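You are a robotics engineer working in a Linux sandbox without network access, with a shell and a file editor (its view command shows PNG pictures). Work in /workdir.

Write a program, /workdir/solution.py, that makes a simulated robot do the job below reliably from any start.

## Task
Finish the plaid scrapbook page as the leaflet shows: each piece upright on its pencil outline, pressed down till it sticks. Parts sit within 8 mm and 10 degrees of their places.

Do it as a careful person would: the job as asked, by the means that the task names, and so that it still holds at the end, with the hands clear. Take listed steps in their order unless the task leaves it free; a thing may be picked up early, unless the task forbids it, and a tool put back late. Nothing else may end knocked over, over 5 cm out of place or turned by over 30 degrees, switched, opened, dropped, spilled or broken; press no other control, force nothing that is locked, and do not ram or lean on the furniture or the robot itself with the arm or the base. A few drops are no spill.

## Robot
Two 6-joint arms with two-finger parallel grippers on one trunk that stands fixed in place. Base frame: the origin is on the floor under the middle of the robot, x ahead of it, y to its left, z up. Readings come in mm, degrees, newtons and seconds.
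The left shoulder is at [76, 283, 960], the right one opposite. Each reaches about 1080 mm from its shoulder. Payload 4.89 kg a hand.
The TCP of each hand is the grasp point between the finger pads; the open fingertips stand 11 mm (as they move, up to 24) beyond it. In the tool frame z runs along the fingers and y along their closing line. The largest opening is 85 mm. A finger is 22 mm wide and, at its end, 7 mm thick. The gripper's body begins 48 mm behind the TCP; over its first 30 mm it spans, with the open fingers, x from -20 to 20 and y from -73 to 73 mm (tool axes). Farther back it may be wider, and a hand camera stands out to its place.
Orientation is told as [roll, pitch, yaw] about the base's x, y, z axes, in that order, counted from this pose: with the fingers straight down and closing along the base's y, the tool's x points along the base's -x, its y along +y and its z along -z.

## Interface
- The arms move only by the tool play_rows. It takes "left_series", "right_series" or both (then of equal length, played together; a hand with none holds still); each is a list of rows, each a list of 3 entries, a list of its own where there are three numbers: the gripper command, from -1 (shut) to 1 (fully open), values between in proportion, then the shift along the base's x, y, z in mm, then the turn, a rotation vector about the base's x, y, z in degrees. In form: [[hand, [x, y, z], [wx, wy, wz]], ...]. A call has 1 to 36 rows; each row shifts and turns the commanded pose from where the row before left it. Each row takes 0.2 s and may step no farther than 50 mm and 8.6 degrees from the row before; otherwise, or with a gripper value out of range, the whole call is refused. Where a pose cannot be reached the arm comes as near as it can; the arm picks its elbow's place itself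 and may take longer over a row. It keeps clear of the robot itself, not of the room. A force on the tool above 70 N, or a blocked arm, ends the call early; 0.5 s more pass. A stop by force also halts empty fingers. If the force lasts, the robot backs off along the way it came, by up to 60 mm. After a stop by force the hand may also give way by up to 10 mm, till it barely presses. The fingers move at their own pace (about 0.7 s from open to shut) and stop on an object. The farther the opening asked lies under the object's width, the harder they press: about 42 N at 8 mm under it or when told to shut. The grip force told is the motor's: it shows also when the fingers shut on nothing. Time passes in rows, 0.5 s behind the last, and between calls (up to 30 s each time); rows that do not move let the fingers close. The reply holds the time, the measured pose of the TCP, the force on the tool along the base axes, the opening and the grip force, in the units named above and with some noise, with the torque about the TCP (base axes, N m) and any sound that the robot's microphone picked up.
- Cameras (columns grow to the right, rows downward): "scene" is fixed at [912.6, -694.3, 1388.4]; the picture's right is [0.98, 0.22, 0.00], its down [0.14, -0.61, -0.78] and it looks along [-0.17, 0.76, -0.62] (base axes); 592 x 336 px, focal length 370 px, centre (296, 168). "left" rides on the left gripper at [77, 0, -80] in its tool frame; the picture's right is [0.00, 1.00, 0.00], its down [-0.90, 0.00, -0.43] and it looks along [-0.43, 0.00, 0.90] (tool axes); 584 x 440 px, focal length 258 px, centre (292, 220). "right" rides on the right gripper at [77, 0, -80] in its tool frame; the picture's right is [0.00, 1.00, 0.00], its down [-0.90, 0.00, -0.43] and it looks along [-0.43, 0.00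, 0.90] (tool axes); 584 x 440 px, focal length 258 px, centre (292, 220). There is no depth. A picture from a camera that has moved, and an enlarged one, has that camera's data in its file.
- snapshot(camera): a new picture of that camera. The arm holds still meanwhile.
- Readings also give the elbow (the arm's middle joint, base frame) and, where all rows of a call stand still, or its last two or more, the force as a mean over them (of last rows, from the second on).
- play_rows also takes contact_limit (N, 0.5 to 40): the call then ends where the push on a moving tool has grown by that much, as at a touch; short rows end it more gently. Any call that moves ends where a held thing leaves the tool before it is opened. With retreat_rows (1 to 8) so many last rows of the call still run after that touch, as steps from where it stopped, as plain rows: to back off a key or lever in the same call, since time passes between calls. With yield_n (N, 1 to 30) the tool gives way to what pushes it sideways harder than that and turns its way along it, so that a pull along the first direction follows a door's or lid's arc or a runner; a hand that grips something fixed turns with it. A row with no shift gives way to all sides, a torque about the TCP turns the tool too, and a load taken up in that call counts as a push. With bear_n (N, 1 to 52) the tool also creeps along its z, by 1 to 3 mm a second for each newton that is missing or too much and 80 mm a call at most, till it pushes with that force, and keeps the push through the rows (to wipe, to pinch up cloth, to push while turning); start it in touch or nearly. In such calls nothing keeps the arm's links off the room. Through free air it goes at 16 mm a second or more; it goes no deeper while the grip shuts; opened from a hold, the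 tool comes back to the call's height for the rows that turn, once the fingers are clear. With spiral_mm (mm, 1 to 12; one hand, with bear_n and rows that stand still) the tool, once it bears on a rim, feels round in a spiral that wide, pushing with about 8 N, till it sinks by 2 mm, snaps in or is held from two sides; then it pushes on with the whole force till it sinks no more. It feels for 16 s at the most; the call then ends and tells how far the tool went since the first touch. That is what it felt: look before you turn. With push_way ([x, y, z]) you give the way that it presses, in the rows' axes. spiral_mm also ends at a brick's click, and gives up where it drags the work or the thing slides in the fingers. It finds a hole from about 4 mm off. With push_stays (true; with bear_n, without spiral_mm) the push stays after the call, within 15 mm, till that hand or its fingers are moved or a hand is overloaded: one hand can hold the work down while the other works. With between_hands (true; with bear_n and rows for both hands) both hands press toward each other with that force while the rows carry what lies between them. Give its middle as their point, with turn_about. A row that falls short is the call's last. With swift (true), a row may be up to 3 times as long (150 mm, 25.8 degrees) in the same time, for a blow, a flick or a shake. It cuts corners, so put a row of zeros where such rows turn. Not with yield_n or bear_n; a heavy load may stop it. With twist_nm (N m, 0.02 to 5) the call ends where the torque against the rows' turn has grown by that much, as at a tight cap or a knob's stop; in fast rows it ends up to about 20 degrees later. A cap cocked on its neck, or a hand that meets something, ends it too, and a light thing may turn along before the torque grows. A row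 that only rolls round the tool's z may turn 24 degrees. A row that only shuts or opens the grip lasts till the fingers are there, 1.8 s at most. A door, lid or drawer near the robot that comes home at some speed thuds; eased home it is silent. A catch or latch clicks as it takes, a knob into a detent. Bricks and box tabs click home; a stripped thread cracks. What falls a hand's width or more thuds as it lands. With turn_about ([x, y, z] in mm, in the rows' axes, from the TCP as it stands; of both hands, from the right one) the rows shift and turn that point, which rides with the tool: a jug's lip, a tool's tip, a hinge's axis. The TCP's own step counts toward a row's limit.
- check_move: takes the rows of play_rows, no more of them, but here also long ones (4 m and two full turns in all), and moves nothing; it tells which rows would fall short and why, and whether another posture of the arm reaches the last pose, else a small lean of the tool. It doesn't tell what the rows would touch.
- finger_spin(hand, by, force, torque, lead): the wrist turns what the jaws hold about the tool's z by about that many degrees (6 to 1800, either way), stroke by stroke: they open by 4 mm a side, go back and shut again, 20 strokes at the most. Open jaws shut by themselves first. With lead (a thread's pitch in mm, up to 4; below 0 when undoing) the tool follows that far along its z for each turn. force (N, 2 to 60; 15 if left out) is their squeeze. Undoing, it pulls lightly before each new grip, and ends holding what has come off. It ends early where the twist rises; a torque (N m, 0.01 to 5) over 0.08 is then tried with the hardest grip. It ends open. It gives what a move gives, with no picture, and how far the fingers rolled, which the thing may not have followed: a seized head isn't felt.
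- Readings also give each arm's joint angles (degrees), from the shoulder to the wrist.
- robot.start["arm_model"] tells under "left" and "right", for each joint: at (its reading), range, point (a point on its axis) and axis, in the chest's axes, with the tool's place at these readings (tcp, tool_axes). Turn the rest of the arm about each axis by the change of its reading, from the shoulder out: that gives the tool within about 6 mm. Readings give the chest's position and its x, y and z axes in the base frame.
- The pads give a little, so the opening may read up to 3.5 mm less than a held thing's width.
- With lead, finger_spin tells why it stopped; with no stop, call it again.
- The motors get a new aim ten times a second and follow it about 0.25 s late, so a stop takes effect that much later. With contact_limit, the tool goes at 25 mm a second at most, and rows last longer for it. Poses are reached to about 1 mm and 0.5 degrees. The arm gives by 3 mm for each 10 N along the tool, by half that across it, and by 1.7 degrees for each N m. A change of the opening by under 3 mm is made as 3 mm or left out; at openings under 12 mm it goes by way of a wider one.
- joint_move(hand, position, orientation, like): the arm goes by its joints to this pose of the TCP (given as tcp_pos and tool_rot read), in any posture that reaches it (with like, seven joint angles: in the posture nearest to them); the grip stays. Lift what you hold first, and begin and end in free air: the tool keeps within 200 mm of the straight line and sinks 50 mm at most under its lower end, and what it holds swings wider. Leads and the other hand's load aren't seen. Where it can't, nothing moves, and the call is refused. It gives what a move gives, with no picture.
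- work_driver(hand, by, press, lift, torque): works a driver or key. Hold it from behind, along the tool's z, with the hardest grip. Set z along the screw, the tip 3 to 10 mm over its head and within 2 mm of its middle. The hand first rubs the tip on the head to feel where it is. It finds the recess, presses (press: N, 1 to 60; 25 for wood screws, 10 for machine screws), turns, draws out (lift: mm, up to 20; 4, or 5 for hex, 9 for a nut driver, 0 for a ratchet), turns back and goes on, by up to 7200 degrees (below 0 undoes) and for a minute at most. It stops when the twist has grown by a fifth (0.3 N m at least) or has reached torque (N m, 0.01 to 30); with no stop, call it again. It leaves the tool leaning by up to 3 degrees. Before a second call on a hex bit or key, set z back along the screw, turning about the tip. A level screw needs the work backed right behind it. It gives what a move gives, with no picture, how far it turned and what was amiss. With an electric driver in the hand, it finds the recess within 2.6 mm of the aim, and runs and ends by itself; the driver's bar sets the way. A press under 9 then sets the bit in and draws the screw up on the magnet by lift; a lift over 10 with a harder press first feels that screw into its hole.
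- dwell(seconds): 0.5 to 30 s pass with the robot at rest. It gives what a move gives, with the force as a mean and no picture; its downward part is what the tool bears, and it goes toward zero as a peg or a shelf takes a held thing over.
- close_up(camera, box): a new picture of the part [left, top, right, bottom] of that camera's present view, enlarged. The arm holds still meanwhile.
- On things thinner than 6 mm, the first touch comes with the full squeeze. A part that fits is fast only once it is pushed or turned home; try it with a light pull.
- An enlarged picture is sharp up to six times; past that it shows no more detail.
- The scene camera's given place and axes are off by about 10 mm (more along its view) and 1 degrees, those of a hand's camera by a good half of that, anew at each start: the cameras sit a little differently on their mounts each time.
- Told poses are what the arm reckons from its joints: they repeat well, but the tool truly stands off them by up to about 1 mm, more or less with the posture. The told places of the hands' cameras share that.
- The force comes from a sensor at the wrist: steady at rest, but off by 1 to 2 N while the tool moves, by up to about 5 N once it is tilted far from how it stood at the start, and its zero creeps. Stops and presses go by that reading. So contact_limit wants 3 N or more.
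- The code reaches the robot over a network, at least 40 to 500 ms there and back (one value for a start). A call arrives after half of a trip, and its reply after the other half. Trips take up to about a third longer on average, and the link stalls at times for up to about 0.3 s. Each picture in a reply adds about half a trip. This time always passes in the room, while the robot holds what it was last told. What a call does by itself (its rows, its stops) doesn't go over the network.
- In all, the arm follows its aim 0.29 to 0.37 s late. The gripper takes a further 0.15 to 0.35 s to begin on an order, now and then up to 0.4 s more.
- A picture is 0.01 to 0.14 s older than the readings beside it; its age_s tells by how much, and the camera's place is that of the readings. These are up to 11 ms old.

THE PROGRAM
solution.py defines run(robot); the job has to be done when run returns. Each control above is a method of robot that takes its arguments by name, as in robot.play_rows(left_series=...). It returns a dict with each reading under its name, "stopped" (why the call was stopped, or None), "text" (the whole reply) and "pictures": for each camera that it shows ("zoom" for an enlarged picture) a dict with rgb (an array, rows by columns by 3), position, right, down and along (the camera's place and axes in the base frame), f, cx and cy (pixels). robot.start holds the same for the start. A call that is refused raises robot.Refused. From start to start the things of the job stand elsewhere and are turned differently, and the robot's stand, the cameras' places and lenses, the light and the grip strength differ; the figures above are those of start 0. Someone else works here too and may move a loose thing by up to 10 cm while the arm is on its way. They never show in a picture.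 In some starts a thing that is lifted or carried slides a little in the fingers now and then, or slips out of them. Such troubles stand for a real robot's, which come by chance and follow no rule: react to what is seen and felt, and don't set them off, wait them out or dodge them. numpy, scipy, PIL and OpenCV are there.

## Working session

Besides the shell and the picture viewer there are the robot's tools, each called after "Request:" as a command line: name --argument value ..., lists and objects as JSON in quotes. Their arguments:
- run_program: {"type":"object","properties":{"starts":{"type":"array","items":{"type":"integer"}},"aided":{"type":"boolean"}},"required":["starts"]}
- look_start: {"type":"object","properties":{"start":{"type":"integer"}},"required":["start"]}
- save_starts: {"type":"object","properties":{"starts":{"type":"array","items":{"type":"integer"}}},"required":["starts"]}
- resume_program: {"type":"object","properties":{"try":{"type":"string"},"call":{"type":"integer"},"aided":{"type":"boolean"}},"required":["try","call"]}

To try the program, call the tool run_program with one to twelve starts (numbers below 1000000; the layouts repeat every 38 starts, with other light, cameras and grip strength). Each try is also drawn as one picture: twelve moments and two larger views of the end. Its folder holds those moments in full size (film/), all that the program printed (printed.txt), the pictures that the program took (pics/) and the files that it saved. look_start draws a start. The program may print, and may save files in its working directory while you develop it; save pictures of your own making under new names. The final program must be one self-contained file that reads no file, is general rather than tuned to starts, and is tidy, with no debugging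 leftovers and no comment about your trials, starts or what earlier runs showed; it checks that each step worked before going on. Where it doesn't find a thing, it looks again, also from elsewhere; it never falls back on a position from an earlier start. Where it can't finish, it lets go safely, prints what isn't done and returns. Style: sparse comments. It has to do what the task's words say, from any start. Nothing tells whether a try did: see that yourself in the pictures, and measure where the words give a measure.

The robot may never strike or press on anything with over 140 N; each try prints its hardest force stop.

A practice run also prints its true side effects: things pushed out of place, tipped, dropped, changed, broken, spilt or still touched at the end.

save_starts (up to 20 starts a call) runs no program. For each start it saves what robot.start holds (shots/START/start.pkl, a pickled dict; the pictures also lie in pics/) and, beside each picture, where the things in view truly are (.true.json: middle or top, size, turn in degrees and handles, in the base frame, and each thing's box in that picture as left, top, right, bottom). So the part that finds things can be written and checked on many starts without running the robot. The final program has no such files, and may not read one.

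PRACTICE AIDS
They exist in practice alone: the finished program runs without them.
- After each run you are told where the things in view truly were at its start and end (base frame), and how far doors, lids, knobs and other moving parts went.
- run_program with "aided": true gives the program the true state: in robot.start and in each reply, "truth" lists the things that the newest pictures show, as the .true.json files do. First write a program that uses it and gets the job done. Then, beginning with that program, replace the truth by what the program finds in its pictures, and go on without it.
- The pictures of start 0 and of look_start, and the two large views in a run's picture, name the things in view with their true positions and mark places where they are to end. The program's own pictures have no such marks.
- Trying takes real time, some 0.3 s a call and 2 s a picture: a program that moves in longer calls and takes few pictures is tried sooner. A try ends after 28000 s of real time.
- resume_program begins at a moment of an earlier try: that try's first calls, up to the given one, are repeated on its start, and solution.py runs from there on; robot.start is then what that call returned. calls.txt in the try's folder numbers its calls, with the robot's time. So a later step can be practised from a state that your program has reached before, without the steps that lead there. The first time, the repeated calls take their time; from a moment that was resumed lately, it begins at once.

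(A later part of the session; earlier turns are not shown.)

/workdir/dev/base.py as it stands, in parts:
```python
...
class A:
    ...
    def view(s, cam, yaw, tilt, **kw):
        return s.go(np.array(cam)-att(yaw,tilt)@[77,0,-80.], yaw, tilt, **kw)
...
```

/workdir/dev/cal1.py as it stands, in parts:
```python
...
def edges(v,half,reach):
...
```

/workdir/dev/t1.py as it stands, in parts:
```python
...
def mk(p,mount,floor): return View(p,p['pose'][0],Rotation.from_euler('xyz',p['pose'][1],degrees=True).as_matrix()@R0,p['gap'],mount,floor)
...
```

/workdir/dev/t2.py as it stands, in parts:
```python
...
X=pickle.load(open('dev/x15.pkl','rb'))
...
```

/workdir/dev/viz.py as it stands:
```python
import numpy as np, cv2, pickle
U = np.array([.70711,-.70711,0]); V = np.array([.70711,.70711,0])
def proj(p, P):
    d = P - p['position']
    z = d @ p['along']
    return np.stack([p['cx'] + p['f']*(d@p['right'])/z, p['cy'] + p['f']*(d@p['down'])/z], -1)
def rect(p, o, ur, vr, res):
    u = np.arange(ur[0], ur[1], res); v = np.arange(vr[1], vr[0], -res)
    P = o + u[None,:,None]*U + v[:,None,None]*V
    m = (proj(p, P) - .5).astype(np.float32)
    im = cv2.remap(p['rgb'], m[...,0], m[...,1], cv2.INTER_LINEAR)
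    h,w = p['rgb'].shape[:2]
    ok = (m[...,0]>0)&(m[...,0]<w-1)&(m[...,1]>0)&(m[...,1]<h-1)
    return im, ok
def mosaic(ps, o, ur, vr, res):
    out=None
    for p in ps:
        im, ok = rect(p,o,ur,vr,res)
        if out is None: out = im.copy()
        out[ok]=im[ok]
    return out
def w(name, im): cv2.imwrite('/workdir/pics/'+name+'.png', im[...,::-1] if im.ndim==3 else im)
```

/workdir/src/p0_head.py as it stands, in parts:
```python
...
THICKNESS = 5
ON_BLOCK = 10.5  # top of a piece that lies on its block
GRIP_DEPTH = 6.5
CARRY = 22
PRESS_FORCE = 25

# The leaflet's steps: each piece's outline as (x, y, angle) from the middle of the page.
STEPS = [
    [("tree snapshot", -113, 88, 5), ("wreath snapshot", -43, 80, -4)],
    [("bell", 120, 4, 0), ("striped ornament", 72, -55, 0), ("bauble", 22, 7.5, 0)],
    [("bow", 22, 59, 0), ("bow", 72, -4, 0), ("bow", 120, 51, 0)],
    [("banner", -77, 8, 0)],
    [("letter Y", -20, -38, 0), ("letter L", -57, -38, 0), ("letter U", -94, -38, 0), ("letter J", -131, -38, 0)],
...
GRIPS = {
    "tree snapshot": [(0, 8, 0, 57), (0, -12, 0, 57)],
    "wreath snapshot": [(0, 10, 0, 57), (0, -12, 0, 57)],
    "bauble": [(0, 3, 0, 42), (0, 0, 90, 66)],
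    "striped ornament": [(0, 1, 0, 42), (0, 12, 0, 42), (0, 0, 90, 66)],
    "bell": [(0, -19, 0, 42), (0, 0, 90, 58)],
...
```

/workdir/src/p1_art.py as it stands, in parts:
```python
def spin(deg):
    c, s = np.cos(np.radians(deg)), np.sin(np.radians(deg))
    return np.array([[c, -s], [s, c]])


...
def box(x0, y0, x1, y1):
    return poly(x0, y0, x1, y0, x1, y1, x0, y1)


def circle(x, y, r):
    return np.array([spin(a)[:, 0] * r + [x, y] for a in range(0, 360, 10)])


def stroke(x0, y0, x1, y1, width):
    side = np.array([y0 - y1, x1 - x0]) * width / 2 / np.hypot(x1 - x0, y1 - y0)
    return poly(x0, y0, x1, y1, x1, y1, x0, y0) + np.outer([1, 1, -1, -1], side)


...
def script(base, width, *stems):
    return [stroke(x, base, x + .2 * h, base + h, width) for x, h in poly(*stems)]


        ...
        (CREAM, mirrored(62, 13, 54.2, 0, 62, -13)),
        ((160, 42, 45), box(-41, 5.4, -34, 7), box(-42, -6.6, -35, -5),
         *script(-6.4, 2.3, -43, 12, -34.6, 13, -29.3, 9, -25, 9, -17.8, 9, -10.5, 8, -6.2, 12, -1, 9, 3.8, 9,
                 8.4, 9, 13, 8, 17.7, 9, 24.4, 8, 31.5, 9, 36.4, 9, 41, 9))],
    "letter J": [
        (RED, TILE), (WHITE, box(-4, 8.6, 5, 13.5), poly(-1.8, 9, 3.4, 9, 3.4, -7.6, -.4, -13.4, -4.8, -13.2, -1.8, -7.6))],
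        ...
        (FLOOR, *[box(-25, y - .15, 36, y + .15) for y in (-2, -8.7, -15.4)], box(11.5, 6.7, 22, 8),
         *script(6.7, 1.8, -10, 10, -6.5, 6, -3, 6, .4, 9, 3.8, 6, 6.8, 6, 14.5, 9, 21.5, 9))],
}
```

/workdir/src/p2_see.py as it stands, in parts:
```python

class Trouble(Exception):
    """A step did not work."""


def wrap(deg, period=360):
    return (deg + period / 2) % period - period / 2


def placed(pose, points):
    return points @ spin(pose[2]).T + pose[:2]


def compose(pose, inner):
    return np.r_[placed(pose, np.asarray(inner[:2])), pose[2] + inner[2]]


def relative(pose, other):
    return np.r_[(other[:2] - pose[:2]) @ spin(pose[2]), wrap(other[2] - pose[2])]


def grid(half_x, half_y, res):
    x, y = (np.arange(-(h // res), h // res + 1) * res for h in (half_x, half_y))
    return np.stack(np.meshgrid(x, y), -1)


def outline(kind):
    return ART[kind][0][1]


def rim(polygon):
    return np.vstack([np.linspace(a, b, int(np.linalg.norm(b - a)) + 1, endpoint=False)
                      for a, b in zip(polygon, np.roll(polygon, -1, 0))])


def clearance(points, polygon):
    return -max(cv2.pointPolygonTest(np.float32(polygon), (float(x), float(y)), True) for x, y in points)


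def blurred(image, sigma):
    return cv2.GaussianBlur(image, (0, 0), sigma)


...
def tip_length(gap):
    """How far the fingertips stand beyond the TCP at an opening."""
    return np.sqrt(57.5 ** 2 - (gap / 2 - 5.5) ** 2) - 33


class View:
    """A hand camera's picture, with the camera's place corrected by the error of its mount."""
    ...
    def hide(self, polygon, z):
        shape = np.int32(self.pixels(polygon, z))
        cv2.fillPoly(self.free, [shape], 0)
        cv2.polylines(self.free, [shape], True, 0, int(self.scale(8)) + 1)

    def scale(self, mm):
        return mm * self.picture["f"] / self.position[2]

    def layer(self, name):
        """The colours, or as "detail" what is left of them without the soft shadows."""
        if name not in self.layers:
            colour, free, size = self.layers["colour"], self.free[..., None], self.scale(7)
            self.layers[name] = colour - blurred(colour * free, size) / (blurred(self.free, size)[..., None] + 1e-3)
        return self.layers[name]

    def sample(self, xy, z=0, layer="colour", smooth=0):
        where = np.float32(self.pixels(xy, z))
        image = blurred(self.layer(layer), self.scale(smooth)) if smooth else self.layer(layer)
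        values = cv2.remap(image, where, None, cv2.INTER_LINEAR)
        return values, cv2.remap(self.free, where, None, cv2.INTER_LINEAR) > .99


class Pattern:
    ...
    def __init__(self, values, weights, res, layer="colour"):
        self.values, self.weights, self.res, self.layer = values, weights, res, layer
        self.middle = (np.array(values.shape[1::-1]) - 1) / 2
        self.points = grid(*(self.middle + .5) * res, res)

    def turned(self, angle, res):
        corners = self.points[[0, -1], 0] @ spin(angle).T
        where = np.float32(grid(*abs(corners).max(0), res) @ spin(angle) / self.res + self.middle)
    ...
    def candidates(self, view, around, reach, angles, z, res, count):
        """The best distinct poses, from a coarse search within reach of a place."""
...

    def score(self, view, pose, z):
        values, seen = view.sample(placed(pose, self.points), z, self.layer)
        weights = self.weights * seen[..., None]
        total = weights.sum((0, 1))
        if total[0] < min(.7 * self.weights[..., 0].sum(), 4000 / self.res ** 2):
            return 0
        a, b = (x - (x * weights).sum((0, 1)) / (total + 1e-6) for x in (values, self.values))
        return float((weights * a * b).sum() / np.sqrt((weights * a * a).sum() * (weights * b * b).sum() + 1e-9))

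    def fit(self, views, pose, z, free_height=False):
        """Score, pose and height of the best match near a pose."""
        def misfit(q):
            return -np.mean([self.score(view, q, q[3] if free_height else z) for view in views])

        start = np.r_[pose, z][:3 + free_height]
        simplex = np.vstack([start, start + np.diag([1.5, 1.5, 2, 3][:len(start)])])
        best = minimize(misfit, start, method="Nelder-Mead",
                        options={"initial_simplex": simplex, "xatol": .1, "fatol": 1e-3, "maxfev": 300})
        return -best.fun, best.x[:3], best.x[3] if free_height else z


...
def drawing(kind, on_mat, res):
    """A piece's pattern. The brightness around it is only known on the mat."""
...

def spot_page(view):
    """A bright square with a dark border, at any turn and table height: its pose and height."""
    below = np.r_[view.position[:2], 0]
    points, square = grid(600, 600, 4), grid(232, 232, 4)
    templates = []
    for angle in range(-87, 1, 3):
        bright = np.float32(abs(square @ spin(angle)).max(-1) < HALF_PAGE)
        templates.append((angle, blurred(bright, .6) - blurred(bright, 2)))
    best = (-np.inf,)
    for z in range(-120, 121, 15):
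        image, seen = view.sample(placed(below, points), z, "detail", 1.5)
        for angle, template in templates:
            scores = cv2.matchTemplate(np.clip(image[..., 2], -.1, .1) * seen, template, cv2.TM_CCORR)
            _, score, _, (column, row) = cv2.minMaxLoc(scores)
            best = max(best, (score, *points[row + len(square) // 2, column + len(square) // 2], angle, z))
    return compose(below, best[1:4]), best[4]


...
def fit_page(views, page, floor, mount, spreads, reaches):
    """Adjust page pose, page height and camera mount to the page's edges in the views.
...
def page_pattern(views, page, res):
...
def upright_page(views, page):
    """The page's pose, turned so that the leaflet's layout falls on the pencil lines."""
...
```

View /workdir/pics/a.png

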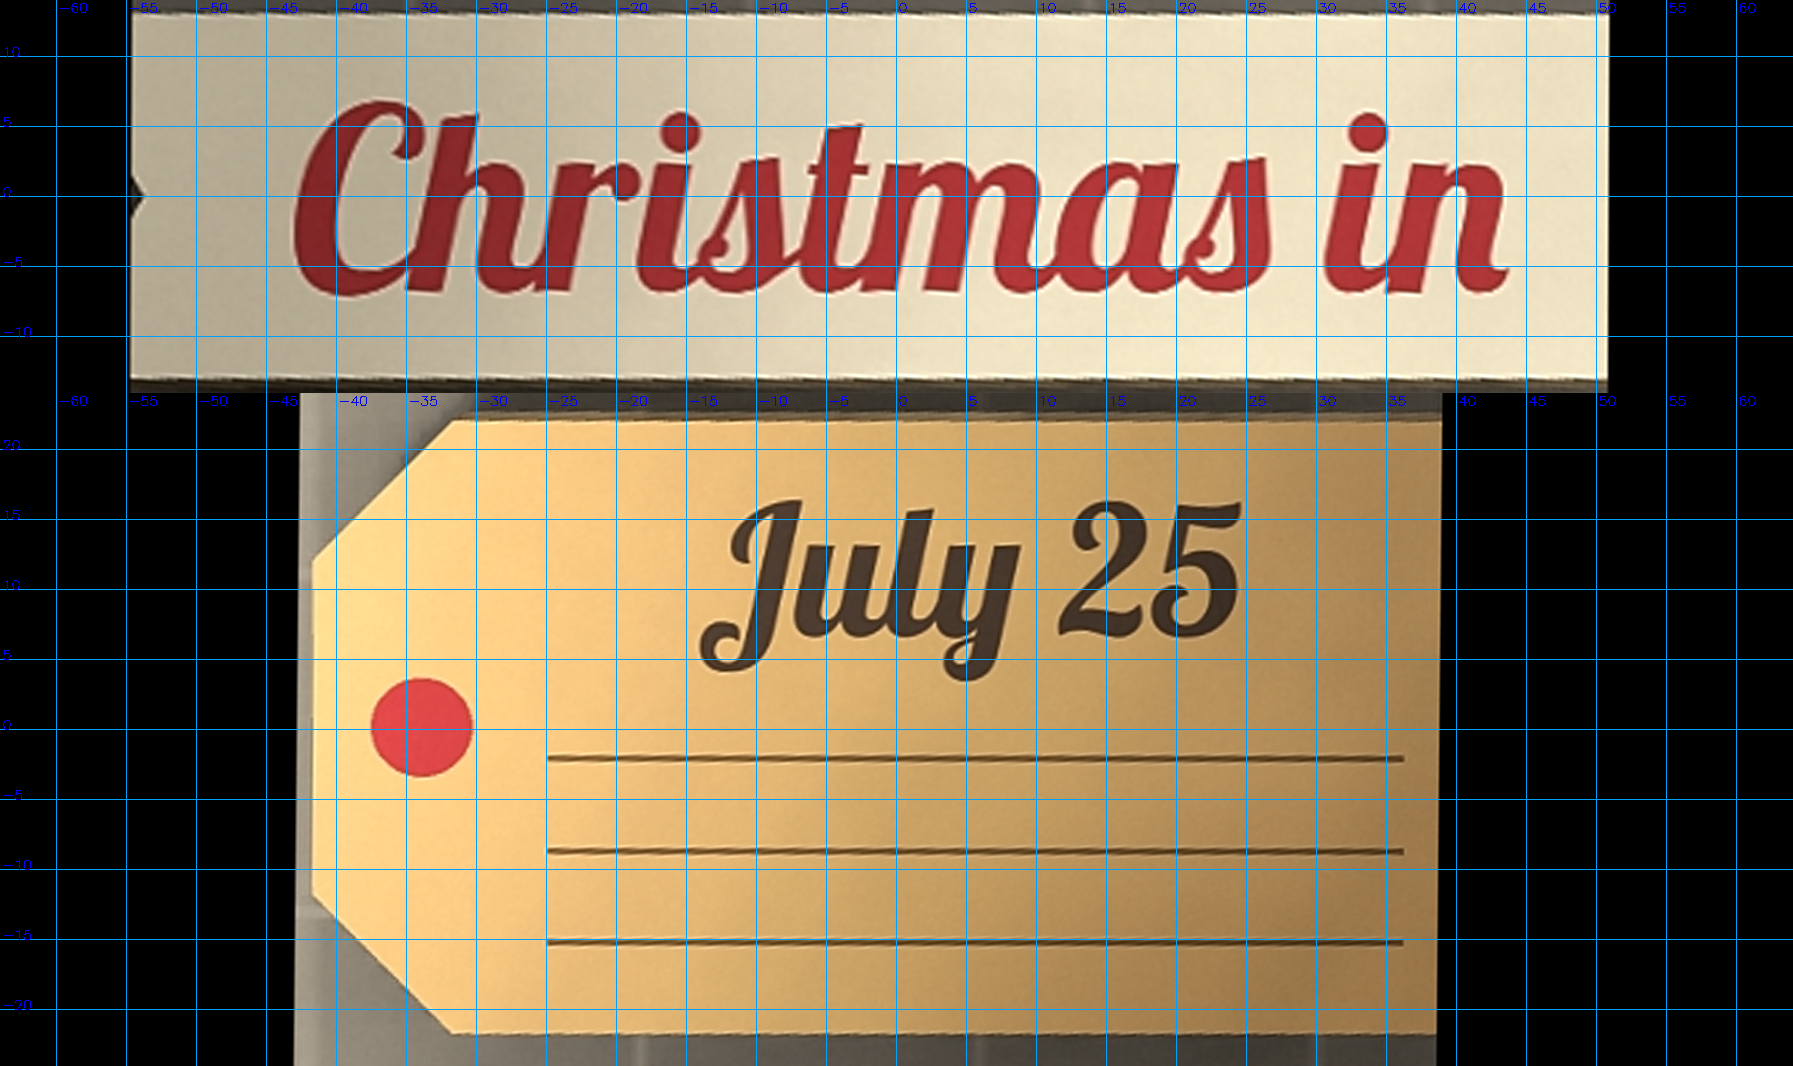

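```bash
cd /workdir; python3 - <<'E'
s=open('src/p1_art.py').read()
a=s.index('        ((160, 42, 45), box(-41'); b=s.index('    "letter J"')
s=s[:a]+'''        ((160, 42, 45), stroke(-41.5, 0, -38, 6.3, 2.6), box(-43, -5, -40, 1), box(-38, 4, -34, 6.5),
         box(-42, -6.6, 26, -5.2), box(31, -6.6, 43, -5.2), box(0, 1, 10, 2.3), box(14, 1, 20, 2.3),
         box(-10.6, -5, -8.2, 2.6), box(24.2, -5, 26.6, 2.6), box(-21, -.3, -18.3, 2.3), box(37, 1, 43, 2.3),
         circle(-15.4, 4.5, 1.5), circle(33.7, 4.5, 1.5), circle(-13, -4, 1.3), circle(22, -4, 1.3),
         *script(-6.6, 2.6, -33.8, 12.3, -29, 9, -24.6, 9, -17.6, 9, -6.2, 11.6, -1.4, 9, 3.3, 9, 8.1, 9,
                 12.4, 8, 17.7, 9, 31.5, 9, 36.2, 9, 40.7, 9))],
'''+s[b:]
s=s.replace('''         *script(6.7, 1.8, -10, 10, -6.5, 6, -3, 6, .4, 9, 3.8, 6, 6.8, 6, 14.5, 9, 21.5, 9))],''',
'''         stroke(-10.3, 4.5, -7.8, 16, 2), stroke(6, 4, 7.9, 13, 2), stroke(13, 8, 17.5, 14.5, 2),
         box(13, 15, 24.5, 16.2), box(22, 8, 24.4, 12.5), box(-14, 4.3, -11, 7.5),
         *script(6.7, 2, -6.6, 6.4, -3.4, 6.4, 0, 9, 3.4, 6.4))],''')
open('src/p1_art.py','w').write(s)
s=open('src/p2_see.py').read()
a=s.index('    def score(self'); b=s.index('    def fit(self')
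s=s[:a]+'''    def score(self, view, pose, z):
        """Correlation with a view, leaving out any even slope of the light."""
        values, seen = view.sample(placed(pose, self.points), z, self.layer)
        weights = (self.weights * seen[..., None]).reshape(-1, 3)
        if weights[:, 0].sum() < min(.7 * self.weights[..., 0].sum(), 4000 / self.res ** 2):
            return 0
        values, products = values.reshape(-1, 3), 0
        for channel in range(3):
            self.terms[channel, 0] = values[:, channel]
            sums = (self.terms[channel] * weights[:, channel]) @ self.terms[channel].T
            products += sums[:2, :2] - sums[:2, 2:] @ np.linalg.solve(sums[2:, 2:] + 1e-6 * np.eye(3), sums[2:, :2])
        return products[0, 1] / np.sqrt(products[0, 0] * products[1, 1] + 1e-9)

'''+s[b:]
s=s.replace('''        self.points = grid(*(self.middle + .5) * res, res)
''','''        self.points = grid(*(self.middle + .5) * res, res)
        x, y = self.points.reshape(-1, 2).T
        self.terms = np.array([[channel, channel, np.ones_like(x), x, y] for channel in values.reshape(-1, 3).T])
''')
open('src/p2_see.py','w').write(s)
E
cat > dev/t4.py <<'E'
from t2 import *
for f in sorted(glob.glob('runs/015_*/shots.pkl')):
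    S=pickle.load(open(f,'rb')); out=[]
    kinds=['letter U','tag','disc','wreath snapshot','striped ornament','bow']; uv=[(205,20),(235,-85),(330,-85),(-370,-70),(-270,0),(-200,100)]
    t=time.time()
    for kind,c,i in zip(kinds,uv,[i for i,p in enumerate(S) if p['tag']=='look1']):
        page,floor,m,o=X[f,S[i]['cam']]; vs=[mk(p,m,floor) for p in S[i:i+2]]
        pat=drawing(kind,True,1); q0=compose(page,[*c,0])+[2,-2,3]
        sc,q,z=pat.fit(vs,q0,7,True); s1,q1,z1=pat.fit(vs[1:],q0,7,True)
        r=relative(np.r_[o[:2],-45],q)-[*c,0]
        out.append(f"{kind[:3]} {sc:.2f} ({r[0]:.1f},{r[1]:.1f},{r[2]:.1f}) z{z:.1f}/{z1:.1f}")
    print(f[14:17],' | '.join(out),round(time.time()-t,1))
E
python3 dev/t4.py; python3 dev/t2.py 2 3 | cut -c1-150
```

```text
100 let 0.93 (0.4,-0.5,0.1) z10.6/10.4 | tag 0.74 (0.2,-0.1,-0.2) z9.7/9.6 | dis 0.91 (0.3,0.0,0.1) z10.0/10.0 | wre 0.83 (0.6,0.3,-0.1) z9.8/9.9 | str 0.90 (0.5,-0.0,-0.1) z10.1/10.4 | bow 0.91 (0.4,-0.2,-0.4) z10.1/10.8 0.7
38/ let 0.91 (-1.4,0.5,0.1) z10.6/10.7 | tag 0.75 (-1.5,0.7,0.1) z10.0/8.4 | dis 0.90 (-1.5,0.5,0.1) z10.3/11.7 | wre 0.83 (-1.0,-0.2,0.0) z9.6/9.7 | str 0.90 (-1.4,-1.0,-0.1) z10.8/10.8 | bow 0.92 (-1.3,-0.7,-0.0) z9.9/11.5 0.6
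39/ let 0.91 (1.2,0.7,0.0) z10.5/10.2 | tag 0.74 (0.7,0.5,-0.1) z10.5/10.3 | dis 0.90 (1.1,0.9,0.0) z9.6/9.5 | wre 0.82 (0.3,0.6,-0.1) z9.5/9.4 | str 0.90 (0.1,-0.1,-0.0) z10.8/11.2 | bow 0.91 (0.4,-0.1,-0.2) z10.0/11.7 0.6
40/ let 0.91 (-1.2,0.2,0.1) z10.4/10.5 | tag 0.73 (-1.2,0.9,-0.2) z8.9/9.6 | dis 0.89 (-1.0,0.9,-0.1) z9.7/9.1 | wre 0.83 (-0.6,0.2,0.1) z9.9/9.9 | str 0.90 (-0.7,-0.0,-0.0) z10.3/10.3 | bow 0.92 (-0.7,-0.7,0.0) z11.0/9.3 0.6
43/ let 0.91 (-0.5,0.1,-0.2) z10.2/10.4 | tag 0.75 (-0.8,-0.5,0.2) z10.8/10.2 | dis 0.91 (-0.7,-0.0,0.2) z10.4/10.2 | wre 0.83 (-0.4,-0.2,-0.2) z9.8/9.9 | str 0.89 (-0.2,-0.3,-0.0) z10.1/10.3 | bow 0.92 (-0.3,-0.4,-0.3) z10.2/9.4 0.5
45/ let 0.93 (-0.4,-1.6,-0.1) z11.1/10.6 | tag 0.78 (-0.8,-1.2,-0.3) z9.8/10.1 | dis 0.92 (-0.8,-1.6,-0.1) z10.5/10.9 | wre 0.83 (-0.4,-0.4,0.1) z9.6/9.5 | str 0.90 (-0.6,-0.3,0.1) z9.4/9.8 | bow 0.92 (-0.6,-0.8,-0.2) z10.1/10.8 0.6
49/ let 0.91 (0.6,-0.2,-0.0) z10.5/11.1 | tag 0.75 (0.4,0.1,-0.0) z9.9/10.2 | dis 0.90 (0.4,-0.4,0.2) z10.5/9.9 | wre 0.82 (2.1,0.6,-0.2) z9.1/8.9 | str 0.89 (1.9,-0.0,-0.3) z10.3/10.1 | bow 0.91 (1.6,-0.5,-0.7) z10.7/9.6 0.5
54/ let 0.91 (-0.1,-0.7,0.0) z11.4/10.6 | tag 0.76 (-0.2,-0.3,-0.3) z10.3/10.2 | dis 0.91 (-0.2,-0.5,0.0) z10.5/11.6 | wre 0.82 (-1.1,0.0,0.0) z9.4/9.3 | str 0.89 (-1.3,-0.2,-0.2) z10.0/9.9 | bow 0.92 (-1.1,-0.5,-0.1) z10.1/11.4 0.5
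runs/015_start39/shots.pkl
   r tree sna [] | bad ['0.24#3(263,26,23)', '0.23#2(266,8,164)']
   r wreath s [] | bad ['0.34#0(321,19,-90)', '0.34#1(356,19,91)']
   r bauble [] | bad ['0.43#2(203,22,-138)', '0.43#3(401,-84,121)']
   r striped  [] | bad ['0.40#3(49,-90,135)', '0.38#5(50,15,135)']
   r bell [] | bad ['0.33#5(325,61,-177)', '0.33#1(325,61,-178)']
   r bow [] | bad ['0.54#0(346,20,91)', '0.49#1(325,18,-78)']
   r banner ['0.74#0(300,110,-0)'] | bad ['0.47#1(300,109,180)', '0.35#2(55,-64,135)']
   r letter J ['0.95#0(335,20,0)'] | bad ['0.86#1(336,20,-180)', '0.58#2(396,20,176)']
   r letter U ['0.90#0(205,20,0)'] | bad ['0.70#1(205,21,180)', '0.51#2(270,20,0)']
   r letter L ['0.93#0(400,20,0)'] | bad ['0.62#1(332,20,-178)', '0.58#2(340,20,4)']
   r letter Y ['0.90#0(270,20,-0)'] | bad ['0.50#1(205,20,1)', '0.48#4(276,29,117)']
   r disc ['0.92#1(398,-85,0)', '0.92#3(398,-85,60)', '0.92#0(330,-85,-0)', '0.92#2(330,-85,60)'] | bad ['0.31#5(205,21,31)', '0.31#4(271,25,-1)']
   r tag ['0.74#0(235,-85,-0)'] | bad ['0.29#5(232,-71,24)', '0.24#3(548,78,14)']
   time 7.7
   l tree sna ['0.71#0(-370,75,-0)'] | bad ['0.43#1(-370,74,-180)', '0.29#2(-370,96,-180)']
   l wreath s ['0.82#0(-370,-70,-0)'] | bad ['0.53#4(-370,-70,180)', '0.52#1(-382,-58,-89)']
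   l bauble ['0.89#0(-270,104,-0)'] | bad ['0.81#3(-270,110,176)', '0.79#2(-268,109,139)']
   l striped  ['0.88#0(-270,-0,0)'] | bad ['0.76#1(-270,0,-180)', '0.57#2(-270,-23,-180)']
   l bell ['0.83#0(-270,-105,1)', '0.83#5(-270,-105,1)'] | bad ['0.51#1(-264,-118,-112)', '0.50#3(-268,-107,-156)']
   l bow ['0.87#1(-200,-100,-0)', '0.86#0(-200,-0,0)', '0.83#2(-201,99,0)'] | bad ['0.50#3(-199,-96,-164)', '0.45#5(-271,1,-180)']
   l banner [] | bad ['0.36#2(-49,25,135)', '0.36#5(-85,95,135)']
   l letter J [] | bad ['0.41#2(-270,10,89)', '0.41#3(-271,10,-89)']
   l letter U [] | bad ['0.36#1(-270,107,152)', '0.35#2(-270,107,92)']
   l letter L [] | bad ['0.38#1(-386,-37,-91)', '0.38#4(-214,11,-130)']
   l letter Y [] | bad ['0.37#2(-271,103,-25)', '0.36#0(-270,109,-158)']
   l disc [] | bad ['0.52#0(-270,107,1)', '0.51#1(-270,107,60)']
   l tag [] | bad ['0.23#0(-264,33,76)', '0.21#1(-358,-63,-29)']
   time 7.7
```

```bash
cd /workdir; python3 - <<'E'
s=open('src/p2_see.py').read()
s=s.replace('''            self.layers[name] = colour - blurred(colour * free, size) / (blurred(self.free, size)[..., None] + 1e-3)
''','''            light = blurred(colour * free, size) / (blurred(self.free, size)[..., None] + 1e-3)
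            self.layers[name] = blurred((colour - light) * free, self.scale(.6))
''')
s+='''

def matches(kind, view, around, reach, turn, z, on_mat, res, count, free_height=False):
    """Places in a view that look like a piece, within a reach and a turn of a pose."""
    pattern, period = drawing(kind, on_mat, 1), symmetry(kind)
    step = min(15, 500 / outline(kind).max())
    turn = min(turn, period / 2)
    angles = np.linspace(-turn, turn, 2 * int(np.ceil(turn / step)) + 1)
    found = []
    for pose in pattern.candidates(view, around, reach, angles, z, res, count):
        score, pose, top = pattern.fit([view], pose, z, free_height)
        pose[2] = around[2] + wrap(pose[2] - around[2], period)
        found.append(Piece(score, kind, pose, top))
    return found


def best_match(found):
    piece = max(found, key=lambda p: p.score, default=None)
    if piece is None or piece.score < FAIR_MATCH:
        raise Trouble("it isn't where it should be")
    return piece


def sort_out(found, wanted, taken):
    """Give each wanted piece the best of the matches that no other piece explains."""
    chosen = []
    for piece in sorted(found, key=lambda p: -p.score):
        clash = any(np.hypot(*(piece.pose - other.pose)[:2]) < 8
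                    or piece.score < .7 and clearance([piece.pose[:2]], footprint(other)) < 3
                    for other in taken + chosen)
        if piece.score >= FAIR_MATCH and not clash and sum(p.kind == piece.kind for p in chosen) < wanted[piece.kind]:
            chosen.append(piece)
    return chosen
'''
s=s.replace('''def rim(polygon):''','''def symmetry(kind):
    return 60 if kind == "disc" else 360


def footprint(piece):
    return placed(piece.pose, outline(piece.kind))


def rim(polygon):''')
s=s.replace('''class Trouble(Exception):''','''Piece = namedtuple("Piece", "score kind pose top")
Plan = namedtuple("Plan", "cost hand grip flip tilt opening piece")


class Trouble(Exception):''')
open('src/p2_see.py','w').write(s)
s=open('src/p0_head.py').read()
s=s.replace('PRESS_FORCE = 25\n','PRESS_FORCE = 25\nFAIR_MATCH, GOOD_MATCH = .5, .65\n')
open('src/p0_head.py','w').write(s)
E
cat > src/p3_do.py <<'E'


def attitude(roll, tilt, yaw):
    return Rotation.from_euler("xyz", [roll, tilt, yaw], degrees=True).as_matrix() * [-1, 1, -1]


def tip_drop(gap, tilt):
    """How far the lowest corner of a fingertip lies below the TCP."""
    return tip_length(gap) * np.cos(np.radians(tilt)) + 9.7 * abs(np.sin(np.radians(tilt)))


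def pinch(pose, top, grip, flip, tilt):
    """The stance [x, y, z, yaw, tilt] that pinches a piece, with the pads square to its edges."""
    x, y, closing, width = grip
    yaw = pose[2] + closing + 90 + flip
    back = spin(yaw)[:, 0] * (tip_length(width) - 10) * np.sin(np.radians(tilt))
    return np.r_[placed(pose, np.array([x, y])) + back, top - GRIP_DEPTH + tip_drop(width, tilt), yaw, tilt]


def drawn_back(stance, by):
    return stance - np.r_[attitude(0, stance[4], stance[3])[:, 2] * by, 0, 0]


def at_height(stance, z):
    return np.r_[stance[:2], z, stance[3:]]


def finger_room(pose, grip, others):
    """The free space beside the closed fingers."""
    x, y, closing, width = grip
    faces = np.array(list(product((-width / 2 - 7, width / 2 + 7), (-11, -5, 0, 5, 11))))
    points = placed(compose(pose, [x, y, closing]), faces)
    return min([clearance(points, footprint(other)) for other in others] + [20])


class Hand:
    def __init__(self, robot, name):
        self.robot, self.name, self.side = robot, name, 1 if name == "left" else -1
        self.mount, self.floor, self.opening, self.page_pattern = np.zeros(6), 750, 85, None
        self.shoulder = np.array([60, 420 * self.side, 960])
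        self.read(robot.start)

    def read(self, reply):
        self.tcp, self.angles, self.force, self.gap, self.squeeze = (
            np.array(reply[f"{self.name}_{key}"], float)
            for key in ("tcp_pos", "tool_rot", "wrist_force", "finger_gap", "grip_force"))
        return reply

    @property
    def stance(self):
        return np.r_[self.tcp - [0, 0, self.floor], self.angles[2], self.angles[1]]

    @property
    def tips(self):
        return self.stance[2] - tip_drop(self.gap, self.angles[1])

    @property
    def holds(self):
        return self.opening > 0 and self.gap > self.opening + 1.5 and self.squeeze > 2

    def heading(self, xy):
        x, y = xy - self.shoulder[:2]
        return np.degrees(np.arctan2(y, x) + self.side * 134 / np.hypot(x, y))

    def posture(self, stance):
        """Reach to spare, angle of the last joint, and the place of the forearm's end."""
        tool = attitude(0, stance[4], stance[3])
        wrist = stance[:3] + [0, 0, self.floor] - 242.2 * tool[:, 2]
        across = np.r_[spin(self.heading(wrist[:2]))[:, 1], 0]
        link = np.cross(tool[:, 2], across)
        link /= np.linalg.norm(link)
        end = wrist - 100 * link + 134 * self.side * across
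        roll = np.degrees(np.arctan2(tool[:, 1] @ link, -tool[:, 0] @ link))
        return 817 - np.linalg.norm(end - self.shoulder), roll, end - [0, 0, self.floor]

    def play(self, rows, **options):
        command = float(np.clip(self.opening / 42.5 - 1, -1, 1))
        series = [[command, list(map(float, row[:3])), list(map(float, row[3:]))] for row in rows]
        return self.read(self.robot.play_rows(**{self.name + "_series": series}, **options))["stopped"]

    def travel(self, stances, steps, rest=0, **options):
        """Go through the stances in straight lines; tells why the move was stopped, if it was."""
        goals = [np.r_[s[:2], s[2] + self.floor, 0, s[4], s[3]] for s in stances]
        corners = np.array([np.r_[self.tcp, self.angles]] + goals)
        for corner in corners:
            ahead = self.heading(corner[:2])
            corner[5] = ahead + wrap(corner[5] - ahead)
        path = [corners[0]]
        for goal, step in zip(corners[1:], np.broadcast_to(steps, len(goals))):
            change = goal - path[-1]
            count = max(np.linalg.norm(change[:3]) / step, np.linalg.norm(change[3:]) / 8, 1)
            path.extend(np.linspace(path[-1], goal, int(np.ceil(count)) + 1)[1:])
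        path = np.array(path + path[-1:] * rest)
        turns = Rotation.from_euler("xyz", path[:, 3:], degrees=True)
        rows = np.c_[np.diff(path[:, :3], axis=0), (turns[1:] * turns[:-1].inv()).as_rotvec(degrees=True)]
        for first in range(0, len(rows), 36):
            stopped = self.play(rows[first:first + 36], **options)
            if stopped:
                return stopped

    def move(self, *stances, steps=45, rest=1):
        held = self.holds
        for _ in range(2):
            stopped = self.travel(stances, steps, rest)
            if held and not self.holds:
                raise Trouble("it slipped out of the fingers")
            miss = self.stance - stances[-1]
            if np.linalg.norm(miss[:3]) < 3.5 and abs(wrap(miss[3:])).max() < 2:
                return
            if stopped and "force" in stopped:
                break
            stances, steps = stances[-1:], np.min(steps)
        raise Trouble(f"the {self.name} hand didn't get where it was sent")

    def lower(self, z, step=1.3):
        """Go down to a height; tells whether something was touched first."""
        return bool(self.travel([at_height(self.stance, z)], step, contact_limit=3))

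    def rise(self, z=65):
        if self.stance[2] < z - 5:
            self.travel([at_height(self.stance, z)], 15)

    def set_fingers(self, opening):
        self.opening = opening
        self.play(np.zeros((2, 6)))

    def look(self):
        picture = self.read(self.robot.snapshot(camera=self.name))["pictures"][self.name]
        return View(picture, self.tcp, attitude(*self.angles), self.gap, self.mount, self.floor)

    def look_from(self, camera, yaw, tilt=0):
        """A picture from a place, or from as near to it as the arm gets."""
        ahead = self.heading(camera[:2])
        yaw = ahead + np.clip(wrap(yaw - ahead), -160, 160)
        stance = np.r_[camera - attitude(0, tilt, yaw) @ [77, 0, -80], yaw, tilt]
        for _ in range(100):
            if self.posture(stance)[0] < 15:
                stance[:2] -= 5 * spin(self.heading(stance[:2]))[:, 0]
        self.opening = 85
        self.move(stance, rest=2)
        return self.look()

    def let_go(self):
        """Set down whatever is held, and rise."""
        if self.holds:
            self.lower(tip_drop(self.gap, self.angles[1]) - 10, 2)
            self.set_fingers(self.gap + 5)
        self.rise()

    def park(self):
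        self.rise()
        self.travel([np.array([400, 330 * self.side, 1100 - self.floor, 0, 0])], 45)


class Job:
    def __init__(self, robot):
        self.robot = robot
        self.left, self.right = self.hands = Hand(robot, "left"), Hand(robot, "right")
        self.hand, self.page = self.left, None
        self.slots = [slot for step in STEPS for slot in step]
        self.loose, self.stuck = [], []

    def use(self, hand):
        if hand is not self.hand:
            self.hand.park()
            self.hand = hand
        return hand

    def target(self, slot):
        return compose(self.page, slot[1:])

    def laid(self):
        return [Piece(1, slot[0], self.target(slot), THICKNESS) for slot in self.stuck]

    def over_page(self, x, y, z, turn, tilt=0):
        camera = compose(self.page, [x, y, turn])
        return self.hand.look_from(np.r_[camera[:2], z], camera[2], tilt)

    def set_up(self):
        """Find the page and fit both hands' cameras to it, looking from elsewhere if need be."""
        hand = self.use(self.right)
        for x, y, yaw in (600, -40, 0), (600, -250, 0), (560, 120, 0), (450, -100, 45), (640, -150, -60):
            try:
                self.use(hand)
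                view = hand.look_from(np.array([x, y, 1280 - hand.floor]), yaw)
                page, z = spot_page(view)
                self.page, floor, _ = fit_page([view], page, hand.floor + z, hand.mount, (30, .01, .01), (12, 5))
                for each in self.right, self.left:
                    each.floor = floor
                    self.calibrate(self.use(each))
                return
            except Trouble as trouble:
                print("looking for the page:", trouble)
        raise Trouble("the page wasn't found")

    def calibrate(self, hand):
        self.page[2] = wrap(self.page[2] + 45, 90) - 45
        views = [self.over_page(*place) for place in (
            (0, 0, 300, 0, 20), (0, 70, 250, -90), (-100, -100, 150, -90), (-100, -110, 150, 90),
            (90, -60, 240, 90), (-90, 40, 240, 90), (20, 0, 340, 180))]
        page, hand.floor, mount = fit_page(views, self.page, hand.floor, np.zeros(6), (30, 8, 1), (20, 6, 2.5))
        self.page = upright_page(views, page)
        hand.floor += self.feel_page(hand)
        self.page, _, hand.mount = fit_page(views, self.page, hand.floor, mount, (.01, 8, 1), (2.5,))
        hand.page_pattern = page_pattern(views, self.page, 1.5)

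    def feel_page(self, hand):
        hand.opening = 0
        for x, y in (0, 0), (0, -70), (-60, 30):
            above = np.r_[placed(self.page, np.array([x, y])), 70, hand.stance[3], 0]
            hand.move(above, at_height(above, tip_length(0) + 9), steps=(45, 15))
            touched = hand.lower(tip_length(0) - 6)
            height = hand.tips
            hand.rise()
            if touched and abs(height) < 3.5:
                return height
        raise Trouble("the page wasn't felt where it was seen")

    def overview(self):
        """A picture of the whole page; its pose is found afresh."""
        for x, y, z in (0, -20, 320), (0, -90, 430):
            view = self.over_page(x, y, z, 90, 15)
            page, _ = spot_page(view, [0])
            page[2] = self.page[2] + wrap(page[2] - self.page[2], 90)
            try:
                self.page = fit_page([view], page, self.hand.floor, self.hand.mount, (.01, .01, .01), (10, 3))[0]
                return view
            except Trouble as trouble:
                print("looking at the page:", trouble)
        raise Trouble("the page wasn't found")

    def track_page(self, view, piece):
        """The page lies loose, so follow its plaid in each close picture."""
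        for other in self.laid() + [piece]:
            view.hide(footprint(other), other.top)
        score, page, _ = self.hand.page_pattern.fit([view], self.page, 0)
        log("page", score, relative(self.page, page))
        if score < .4:
            raise Trouble("the page has moved")
        self.page = page

    def survey(self):
        """Find the pieces that aren't on the page yet."""
        wanted = Counter(slot[0] for slot in self.slots if slot not in self.stuck)
        found = []
        for x, y, z in (280, -60, 380), (60, -60, 300), (330, 30, 330), (300, -160, 450):
            hands = sorted(self.hands, key=lambda hand: hand is not self.hand)
            views = [self.over_page(-self.use(hand).side * x, y, z, 90) for hand in hands]
            for on_mat in True, False:
                for (hand, view), kind in product(zip(hands, views), wanted):
                    around = compose(self.page, [-hand.side * x, 0, 0])
                    found += matches(kind, view, around, (280, 240), 180, 8, on_mat, 2.5, 3 + 2 * wanted[kind])
                self.loose = sort_out(found, wanted, self.laid())
                log("survey", [(p.kind, round(p.score, 2), relative(self.page, p.pose).round()) for p in self.loose])
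                if sum(piece.score > GOOD_MATCH for piece in self.loose) == sum(wanted.values()):
                    return

    def spare_reach(self, hand, stance):
        """Reach to spare, or less than none if the wrist can't turn so or comes near the leaflet."""
        spare, roll, forearm = hand.posture(stance)
        camera = stance[:3] + attitude(0, stance[4], stance[3]) @ [77, 0, -80]
        behind = max(relative(self.page, point)[1] + size - .55 * point[2]
                     for point, size in ((forearm, 65), (camera, 35)))
        return spare if abs(roll) < 170 and behind < 215 else -1

    def plan(self, slot, tried):
        """The easiest way to bring a fitting piece to its outline; the hand tilts to reach far."""
        kind, target, plans = slot[0], self.target(slot), []
        for piece, (rank, grip) in product((p for p in self.loose if p.kind == kind), enumerate(GRIPS[kind])):
            others = [other for other in self.loose if other is not piece] + self.laid()
            room_here, room_there = (finger_room(pose, grip, others) for pose in (piece.pose, target))
            opening = grip[3] + 2 * np.clip(room_here - 2, 2, 8)
            awkward = 6 * rank + 30 * (max(0, 4 - room_here) + max(0, 2.5 - room_there))
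            for hand, flip, tilt in product(self.hands, (0, 180), (0, 15, 25, 35, 45)):
                pick = pinch(piece.pose, piece.top, grip, flip, tilt)
                lay = pinch(target, THICKNESS, grip, flip, tilt)
                stances = pick, drawn_back(pick, 38), at_height(lay, 70), np.r_[target[:2], 65, lay[3], 0]
                spare = min(self.spare_reach(hand, stance) for stance in stances)
                if spare > 5:
                    cost = (awkward + tilt + max(0, 25 - spare) + abs(hand.posture(pick)[1]) / 30
                            + 6 * (hand is not self.hand) + 8 * tried.count(grip) + 15 * tried.count((grip, flip)))
                    plans.append(Plan(cost, hand, grip, flip, tilt, opening, piece))
        return min(plans, key=lambda plan: plan.cost, default=None)

    def note(self, old, new):
        self.loose = [new if piece is old else piece for piece in self.loose]
        return new

    def approach(self, slot, tried):
        """Hover over a piece until a close look agrees with the plan for it."""
        for _ in range(4):
            plan = self.plan(slot, tried)
            if plan is None:
                raise Trouble("it wasn't found within reach")
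            hand, piece = self.use(plan.hand), plan.piece
            hand.opening = plan.opening
            hand.move(drawn_back(pinch(piece.pose, max(piece.top, ON_BLOCK), plan.grip, plan.flip, plan.tilt), 38), rest=2)
            view = hand.look()
            seen = best_match([match for on_mat in (True, False) for match in matches(
                piece.kind, view, piece.pose, (25, 25), 180, piece.top, on_mat, 1.5, 3, True)])
            log(piece.kind, hand.name, plan.grip, plan.flip, plan.tilt, "seen", seen.score, relative(self.page, seen.pose), seen.top)
            if abs(seen.top - ON_BLOCK) < 2.7:
                seen = best_match([match for on_mat in (True, False) for match in matches(
                    piece.kind, view, seen.pose, (4, 4), 0, ON_BLOCK, on_mat, 1.5, 1)])
            self.note(piece, seen)
            if (abs(relative(piece.pose, seen.pose)) < 6).all():
                return plan._replace(piece=seen)
        raise Trouble("it won't keep still")

    def pick(self, plan):
        """Pinch a piece; tells how far its top lies below the TCP."""
        hand, piece, width = plan.hand, plan.piece, plan.grip[3]
        stance = pinch(piece.pose, piece.top, plan.grip, plan.flip, plan.tilt)
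        hand.move(at_height(stance, stance[2] + GRIP_DEPTH + 6), steps=10)
        lies_flat = piece.top < ON_BLOCK - 2
        if hand.lower(stance[2] - 8 * lies_flat, 2):
            if hand.tips > piece.top - 3:
                raise Trouble("a finger met something")
            # The fingertips reach farther down as they close.
            hand.move(at_height(hand.stance, hand.tips + tip_drop(width, plan.tilt) + .3))
        hand.set_fingers(width - 5)
        log("grip", hand.gap, hand.squeeze, "depth", piece.top - hand.tips, hand.force)
        if not hand.holds or abs(hand.gap - width) > 3.5:
            hand.set_fingers(plan.opening)
            raise Trouble("the fingers missed it")
        return hand.stance[2] - piece.top

    def lay(self, slot, plan, below):
        """Carry the piece low, see how it sits in the fingers, and set it on its outline."""
        hand, drop = plan.hand, tip_drop(plan.grip[3], plan.tilt)
        over = at_height(pinch(self.target(slot), 0, plan.grip, plan.flip, plan.tilt), CARRY + drop)
        hand.move(at_height(hand.stance, max(over[2], hand.stance[2] + 12)), over, steps=(5, 30), rest=2)
        view = hand.look()
        held = best_match(matches(slot[0], view, self.target(slot), (15, 15), 30, hand.stance[2] - below, False, 1.5, 2))
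        self.track_page(view, held)
        log("held", held.score, relative(self.target(slot), held.pose))
        x, y, yaw = compose(self.target(slot), relative(held.pose, hand.stance[[0, 1, 3]]))
        over = np.array([x, y, over[2], yaw, plan.tilt])
        hand.move(over, at_height(over, drop + THICKNESS + 3), steps=7)
        touched = hand.lower(drop - 1.5)
        log("down", touched, hand.tips, hand.force)
        hand.set_fingers(hand.gap + 4)
        hand.move(at_height(hand.stance, drop + 35), steps=12, rest=2)
        view = hand.look()
        lying = best_match(matches(slot[0], view, self.target(slot), (15, 15), 30, THICKNESS, False, 1.5, 2, True))
        self.track_page(view, lying)
        log("lying", lying.score, relative(self.target(slot), lying.pose), lying.top)
        return self.note(plan.piece, lying)

    def sits(self, slot, piece, mm, degrees):
        x, y, turn = relative(self.target(slot), piece.pose)
        return np.hypot(x, y) < mm and abs(wrap(turn, symmetry(piece.kind))) < degrees

    def press(self, piece):
        hand = self.hand
        hand.set_fingers(0)
        above = np.r_[piece.pose[:2], hand.stance[2:4], 0]
        hand.move(above, at_height(above, tip_length(0) + THICKNESS + 2), steps=(30, 9))
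        for _ in range(2):
            hand.play(np.zeros((6, 6)), bear_n=PRESS_FORCE)
            pressed = hand.force[2] > .75 * PRESS_FORCE and abs(hand.tips - THICKNESS) < 3
            log("press", hand.force, hand.tips)
            if pressed:
                return hand.rise()
        raise Trouble("it wasn't pressed flat")

    def attach(self, slot):
        tried = []
        for attempt in range(6):
            try:
                plan = self.approach(slot, tried)
                tried += [plan.grip, (plan.grip, plan.flip)]
                piece = self.lay(slot, plan, self.pick(plan))
                if self.sits(slot, piece, *((4, 5) if attempt < 2 else (6.5, 8))):
                    self.press(piece)
                    self.loose = [other for other in self.loose if other is not piece]
                    self.stuck.append(slot)
                    return
                print(slot[0] + ": it lies off its outline")
            except Trouble as trouble:
                print(f"{slot[0]}: {trouble}")
                self.hand.let_go()
                self.overview()
                self.survey()

    def review(self):
        """Look at the page and strike off the pieces that don't sit on their outlines."""
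        doubtful = list(self.stuck)
        view = self.overview()
        for place in (), (-70, 0, 220, 90, 15), (70, 0, 220, 90, 15):
            if doubtful and place:
                view = self.over_page(*place)
            for slot in list(doubtful):
                found = matches(slot[0], view, self.target(slot), (10, 10), 15, THICKNESS, False, 1.5, 2)
                log("review", slot[0], [(round(p.score, 2), relative(self.target(slot), p.pose)) for p in found[:1]])
                if any(piece.score > FAIR_MATCH and self.sits(slot, piece, 7, 9) for piece in found):
                    doubtful.remove(slot)
        self.stuck = [slot for slot in self.stuck if slot not in doubtful]

    def make_page(self):
        self.set_up()
        for _ in range(3):
            self.survey()
            for step in STEPS:
                plans = {slot: self.plan(slot, []) for slot in step if slot not in self.stuck}
                # The hardest to reach goes first, while there is most room for the fingers.
                for slot in sorted(plans, key=lambda slot: -plans[slot].tilt if plans[slot] else 0):
                    self.attach(slot)
            self.review()
            if len(self.stuck) == len(self.slots):
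                return


def run(robot):
    job = Job(robot)
    try:
        job.make_page()
    except (Trouble, robot.Refused) as trouble:
        print("stopping:", trouble)
    try:
        job.hand.let_go()
        job.hand.park()
    except robot.Refused as trouble:
        print("the hand couldn't be drawn back:", trouble)
    missing = [slot[0] for slot in job.slots if slot not in job.stuck]
    print("Not done: " + ", ".join(missing) if missing else "All pieces are pressed down on their outlines.")
E
python3 - <<'E'
s=open('/workdir/src/p2_see.py').read()
s=s.replace('def spot_page(view):','def spot_page(view, heights=range(-120, 121, 15)):').replace('    for z in range(-120, 121, 15):\n','    for z in heights:\n')
open('/workdir/src/p2_see.py','w').write(s)
E
cat > src/p9_log.py <<'E'


def log(*things):
    np.set_printoptions(suppress=True, precision=1, linewidth=250, legacy="1.25")
    print("#", *[round(float(t), 2) if isinstance(t, (float, np.floating)) or getattr(t, "shape", 1) == () and not isinstance(t, bool) else t for t in things], file=LOG, flush=True)


LOG = open("log.txt", "w")
E
cat > dev/build.sh <<'E'
#!/bin/bash
cd /workdir
if [ "$1" = final ]; then cat src/p0_head.py src/p1_art.py src/p2_see.py src/p3_do.py | grep -v '^ *log(' > solution.py
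else cat src/p0_head.py src/p1_art.py src/p2_see.py src/p3_do.py src/p9_log.py > solution.py; fi
python3 -m py_compile solution.py && wc -l solution.py
E
chmod +x dev/build.sh; dev/build.sh; python3 dev/t1.py | cut -c1-170 | head -8
```

```text
903 solution.py
runs/015_start100/shots.pkl 257.8 spot [ -2.88  -4.65 -45.  ] 0 0.7
  edges [ -5.39  -2.58 -44.63] 754.8
   right [ -0.08  -0.5  -44.97] 748.9 [ 2.88  2.96  7.45 -0.02 -0.19  0.28] touch 747.6 [ -0.14  -0.46 -44.98] [ 2.96  2.38  8.61 -0.05 -0.2   0.29] -45.0 0.5
   left [  0.51  -0.35 -44.99] 749.2 [ 0.73 -0.68  6.76  0.26 -0.22 -0.16] touch 747.0 [  0.46  -0.38 -45.02] [ 0.73 -1.28  8.4   0.27 -0.23 -0.13] -45.0 0.4
runs/015_start38/shots.pkl 257.8 spot [ -3.68  -3.75 -45.  ] 0 0.7
  edges [ -2.33  -2.63 -45.6 ] 747.2
   right [ -1.14   1.43 -44.86] 747.5 [ 1.03 -0.35 -2.95 -0.28  0.42 -0.56] touch 747.9 [ -1.13   1.41 -44.86] [ 1.02 -0.15 -3.31 -0.26  0.42 -0.56] -44.9 0.4
   left [ -1.55   0.21 -44.94] 748.3 [-1.62 -3.31  8.05 -0.01 -0.02  0.25] touch 747.5 [ -1.57   0.27 -44.93] [-1.54 -3.71  8.71 -0.04 -0.02  0.24] -44.9 0.4
```

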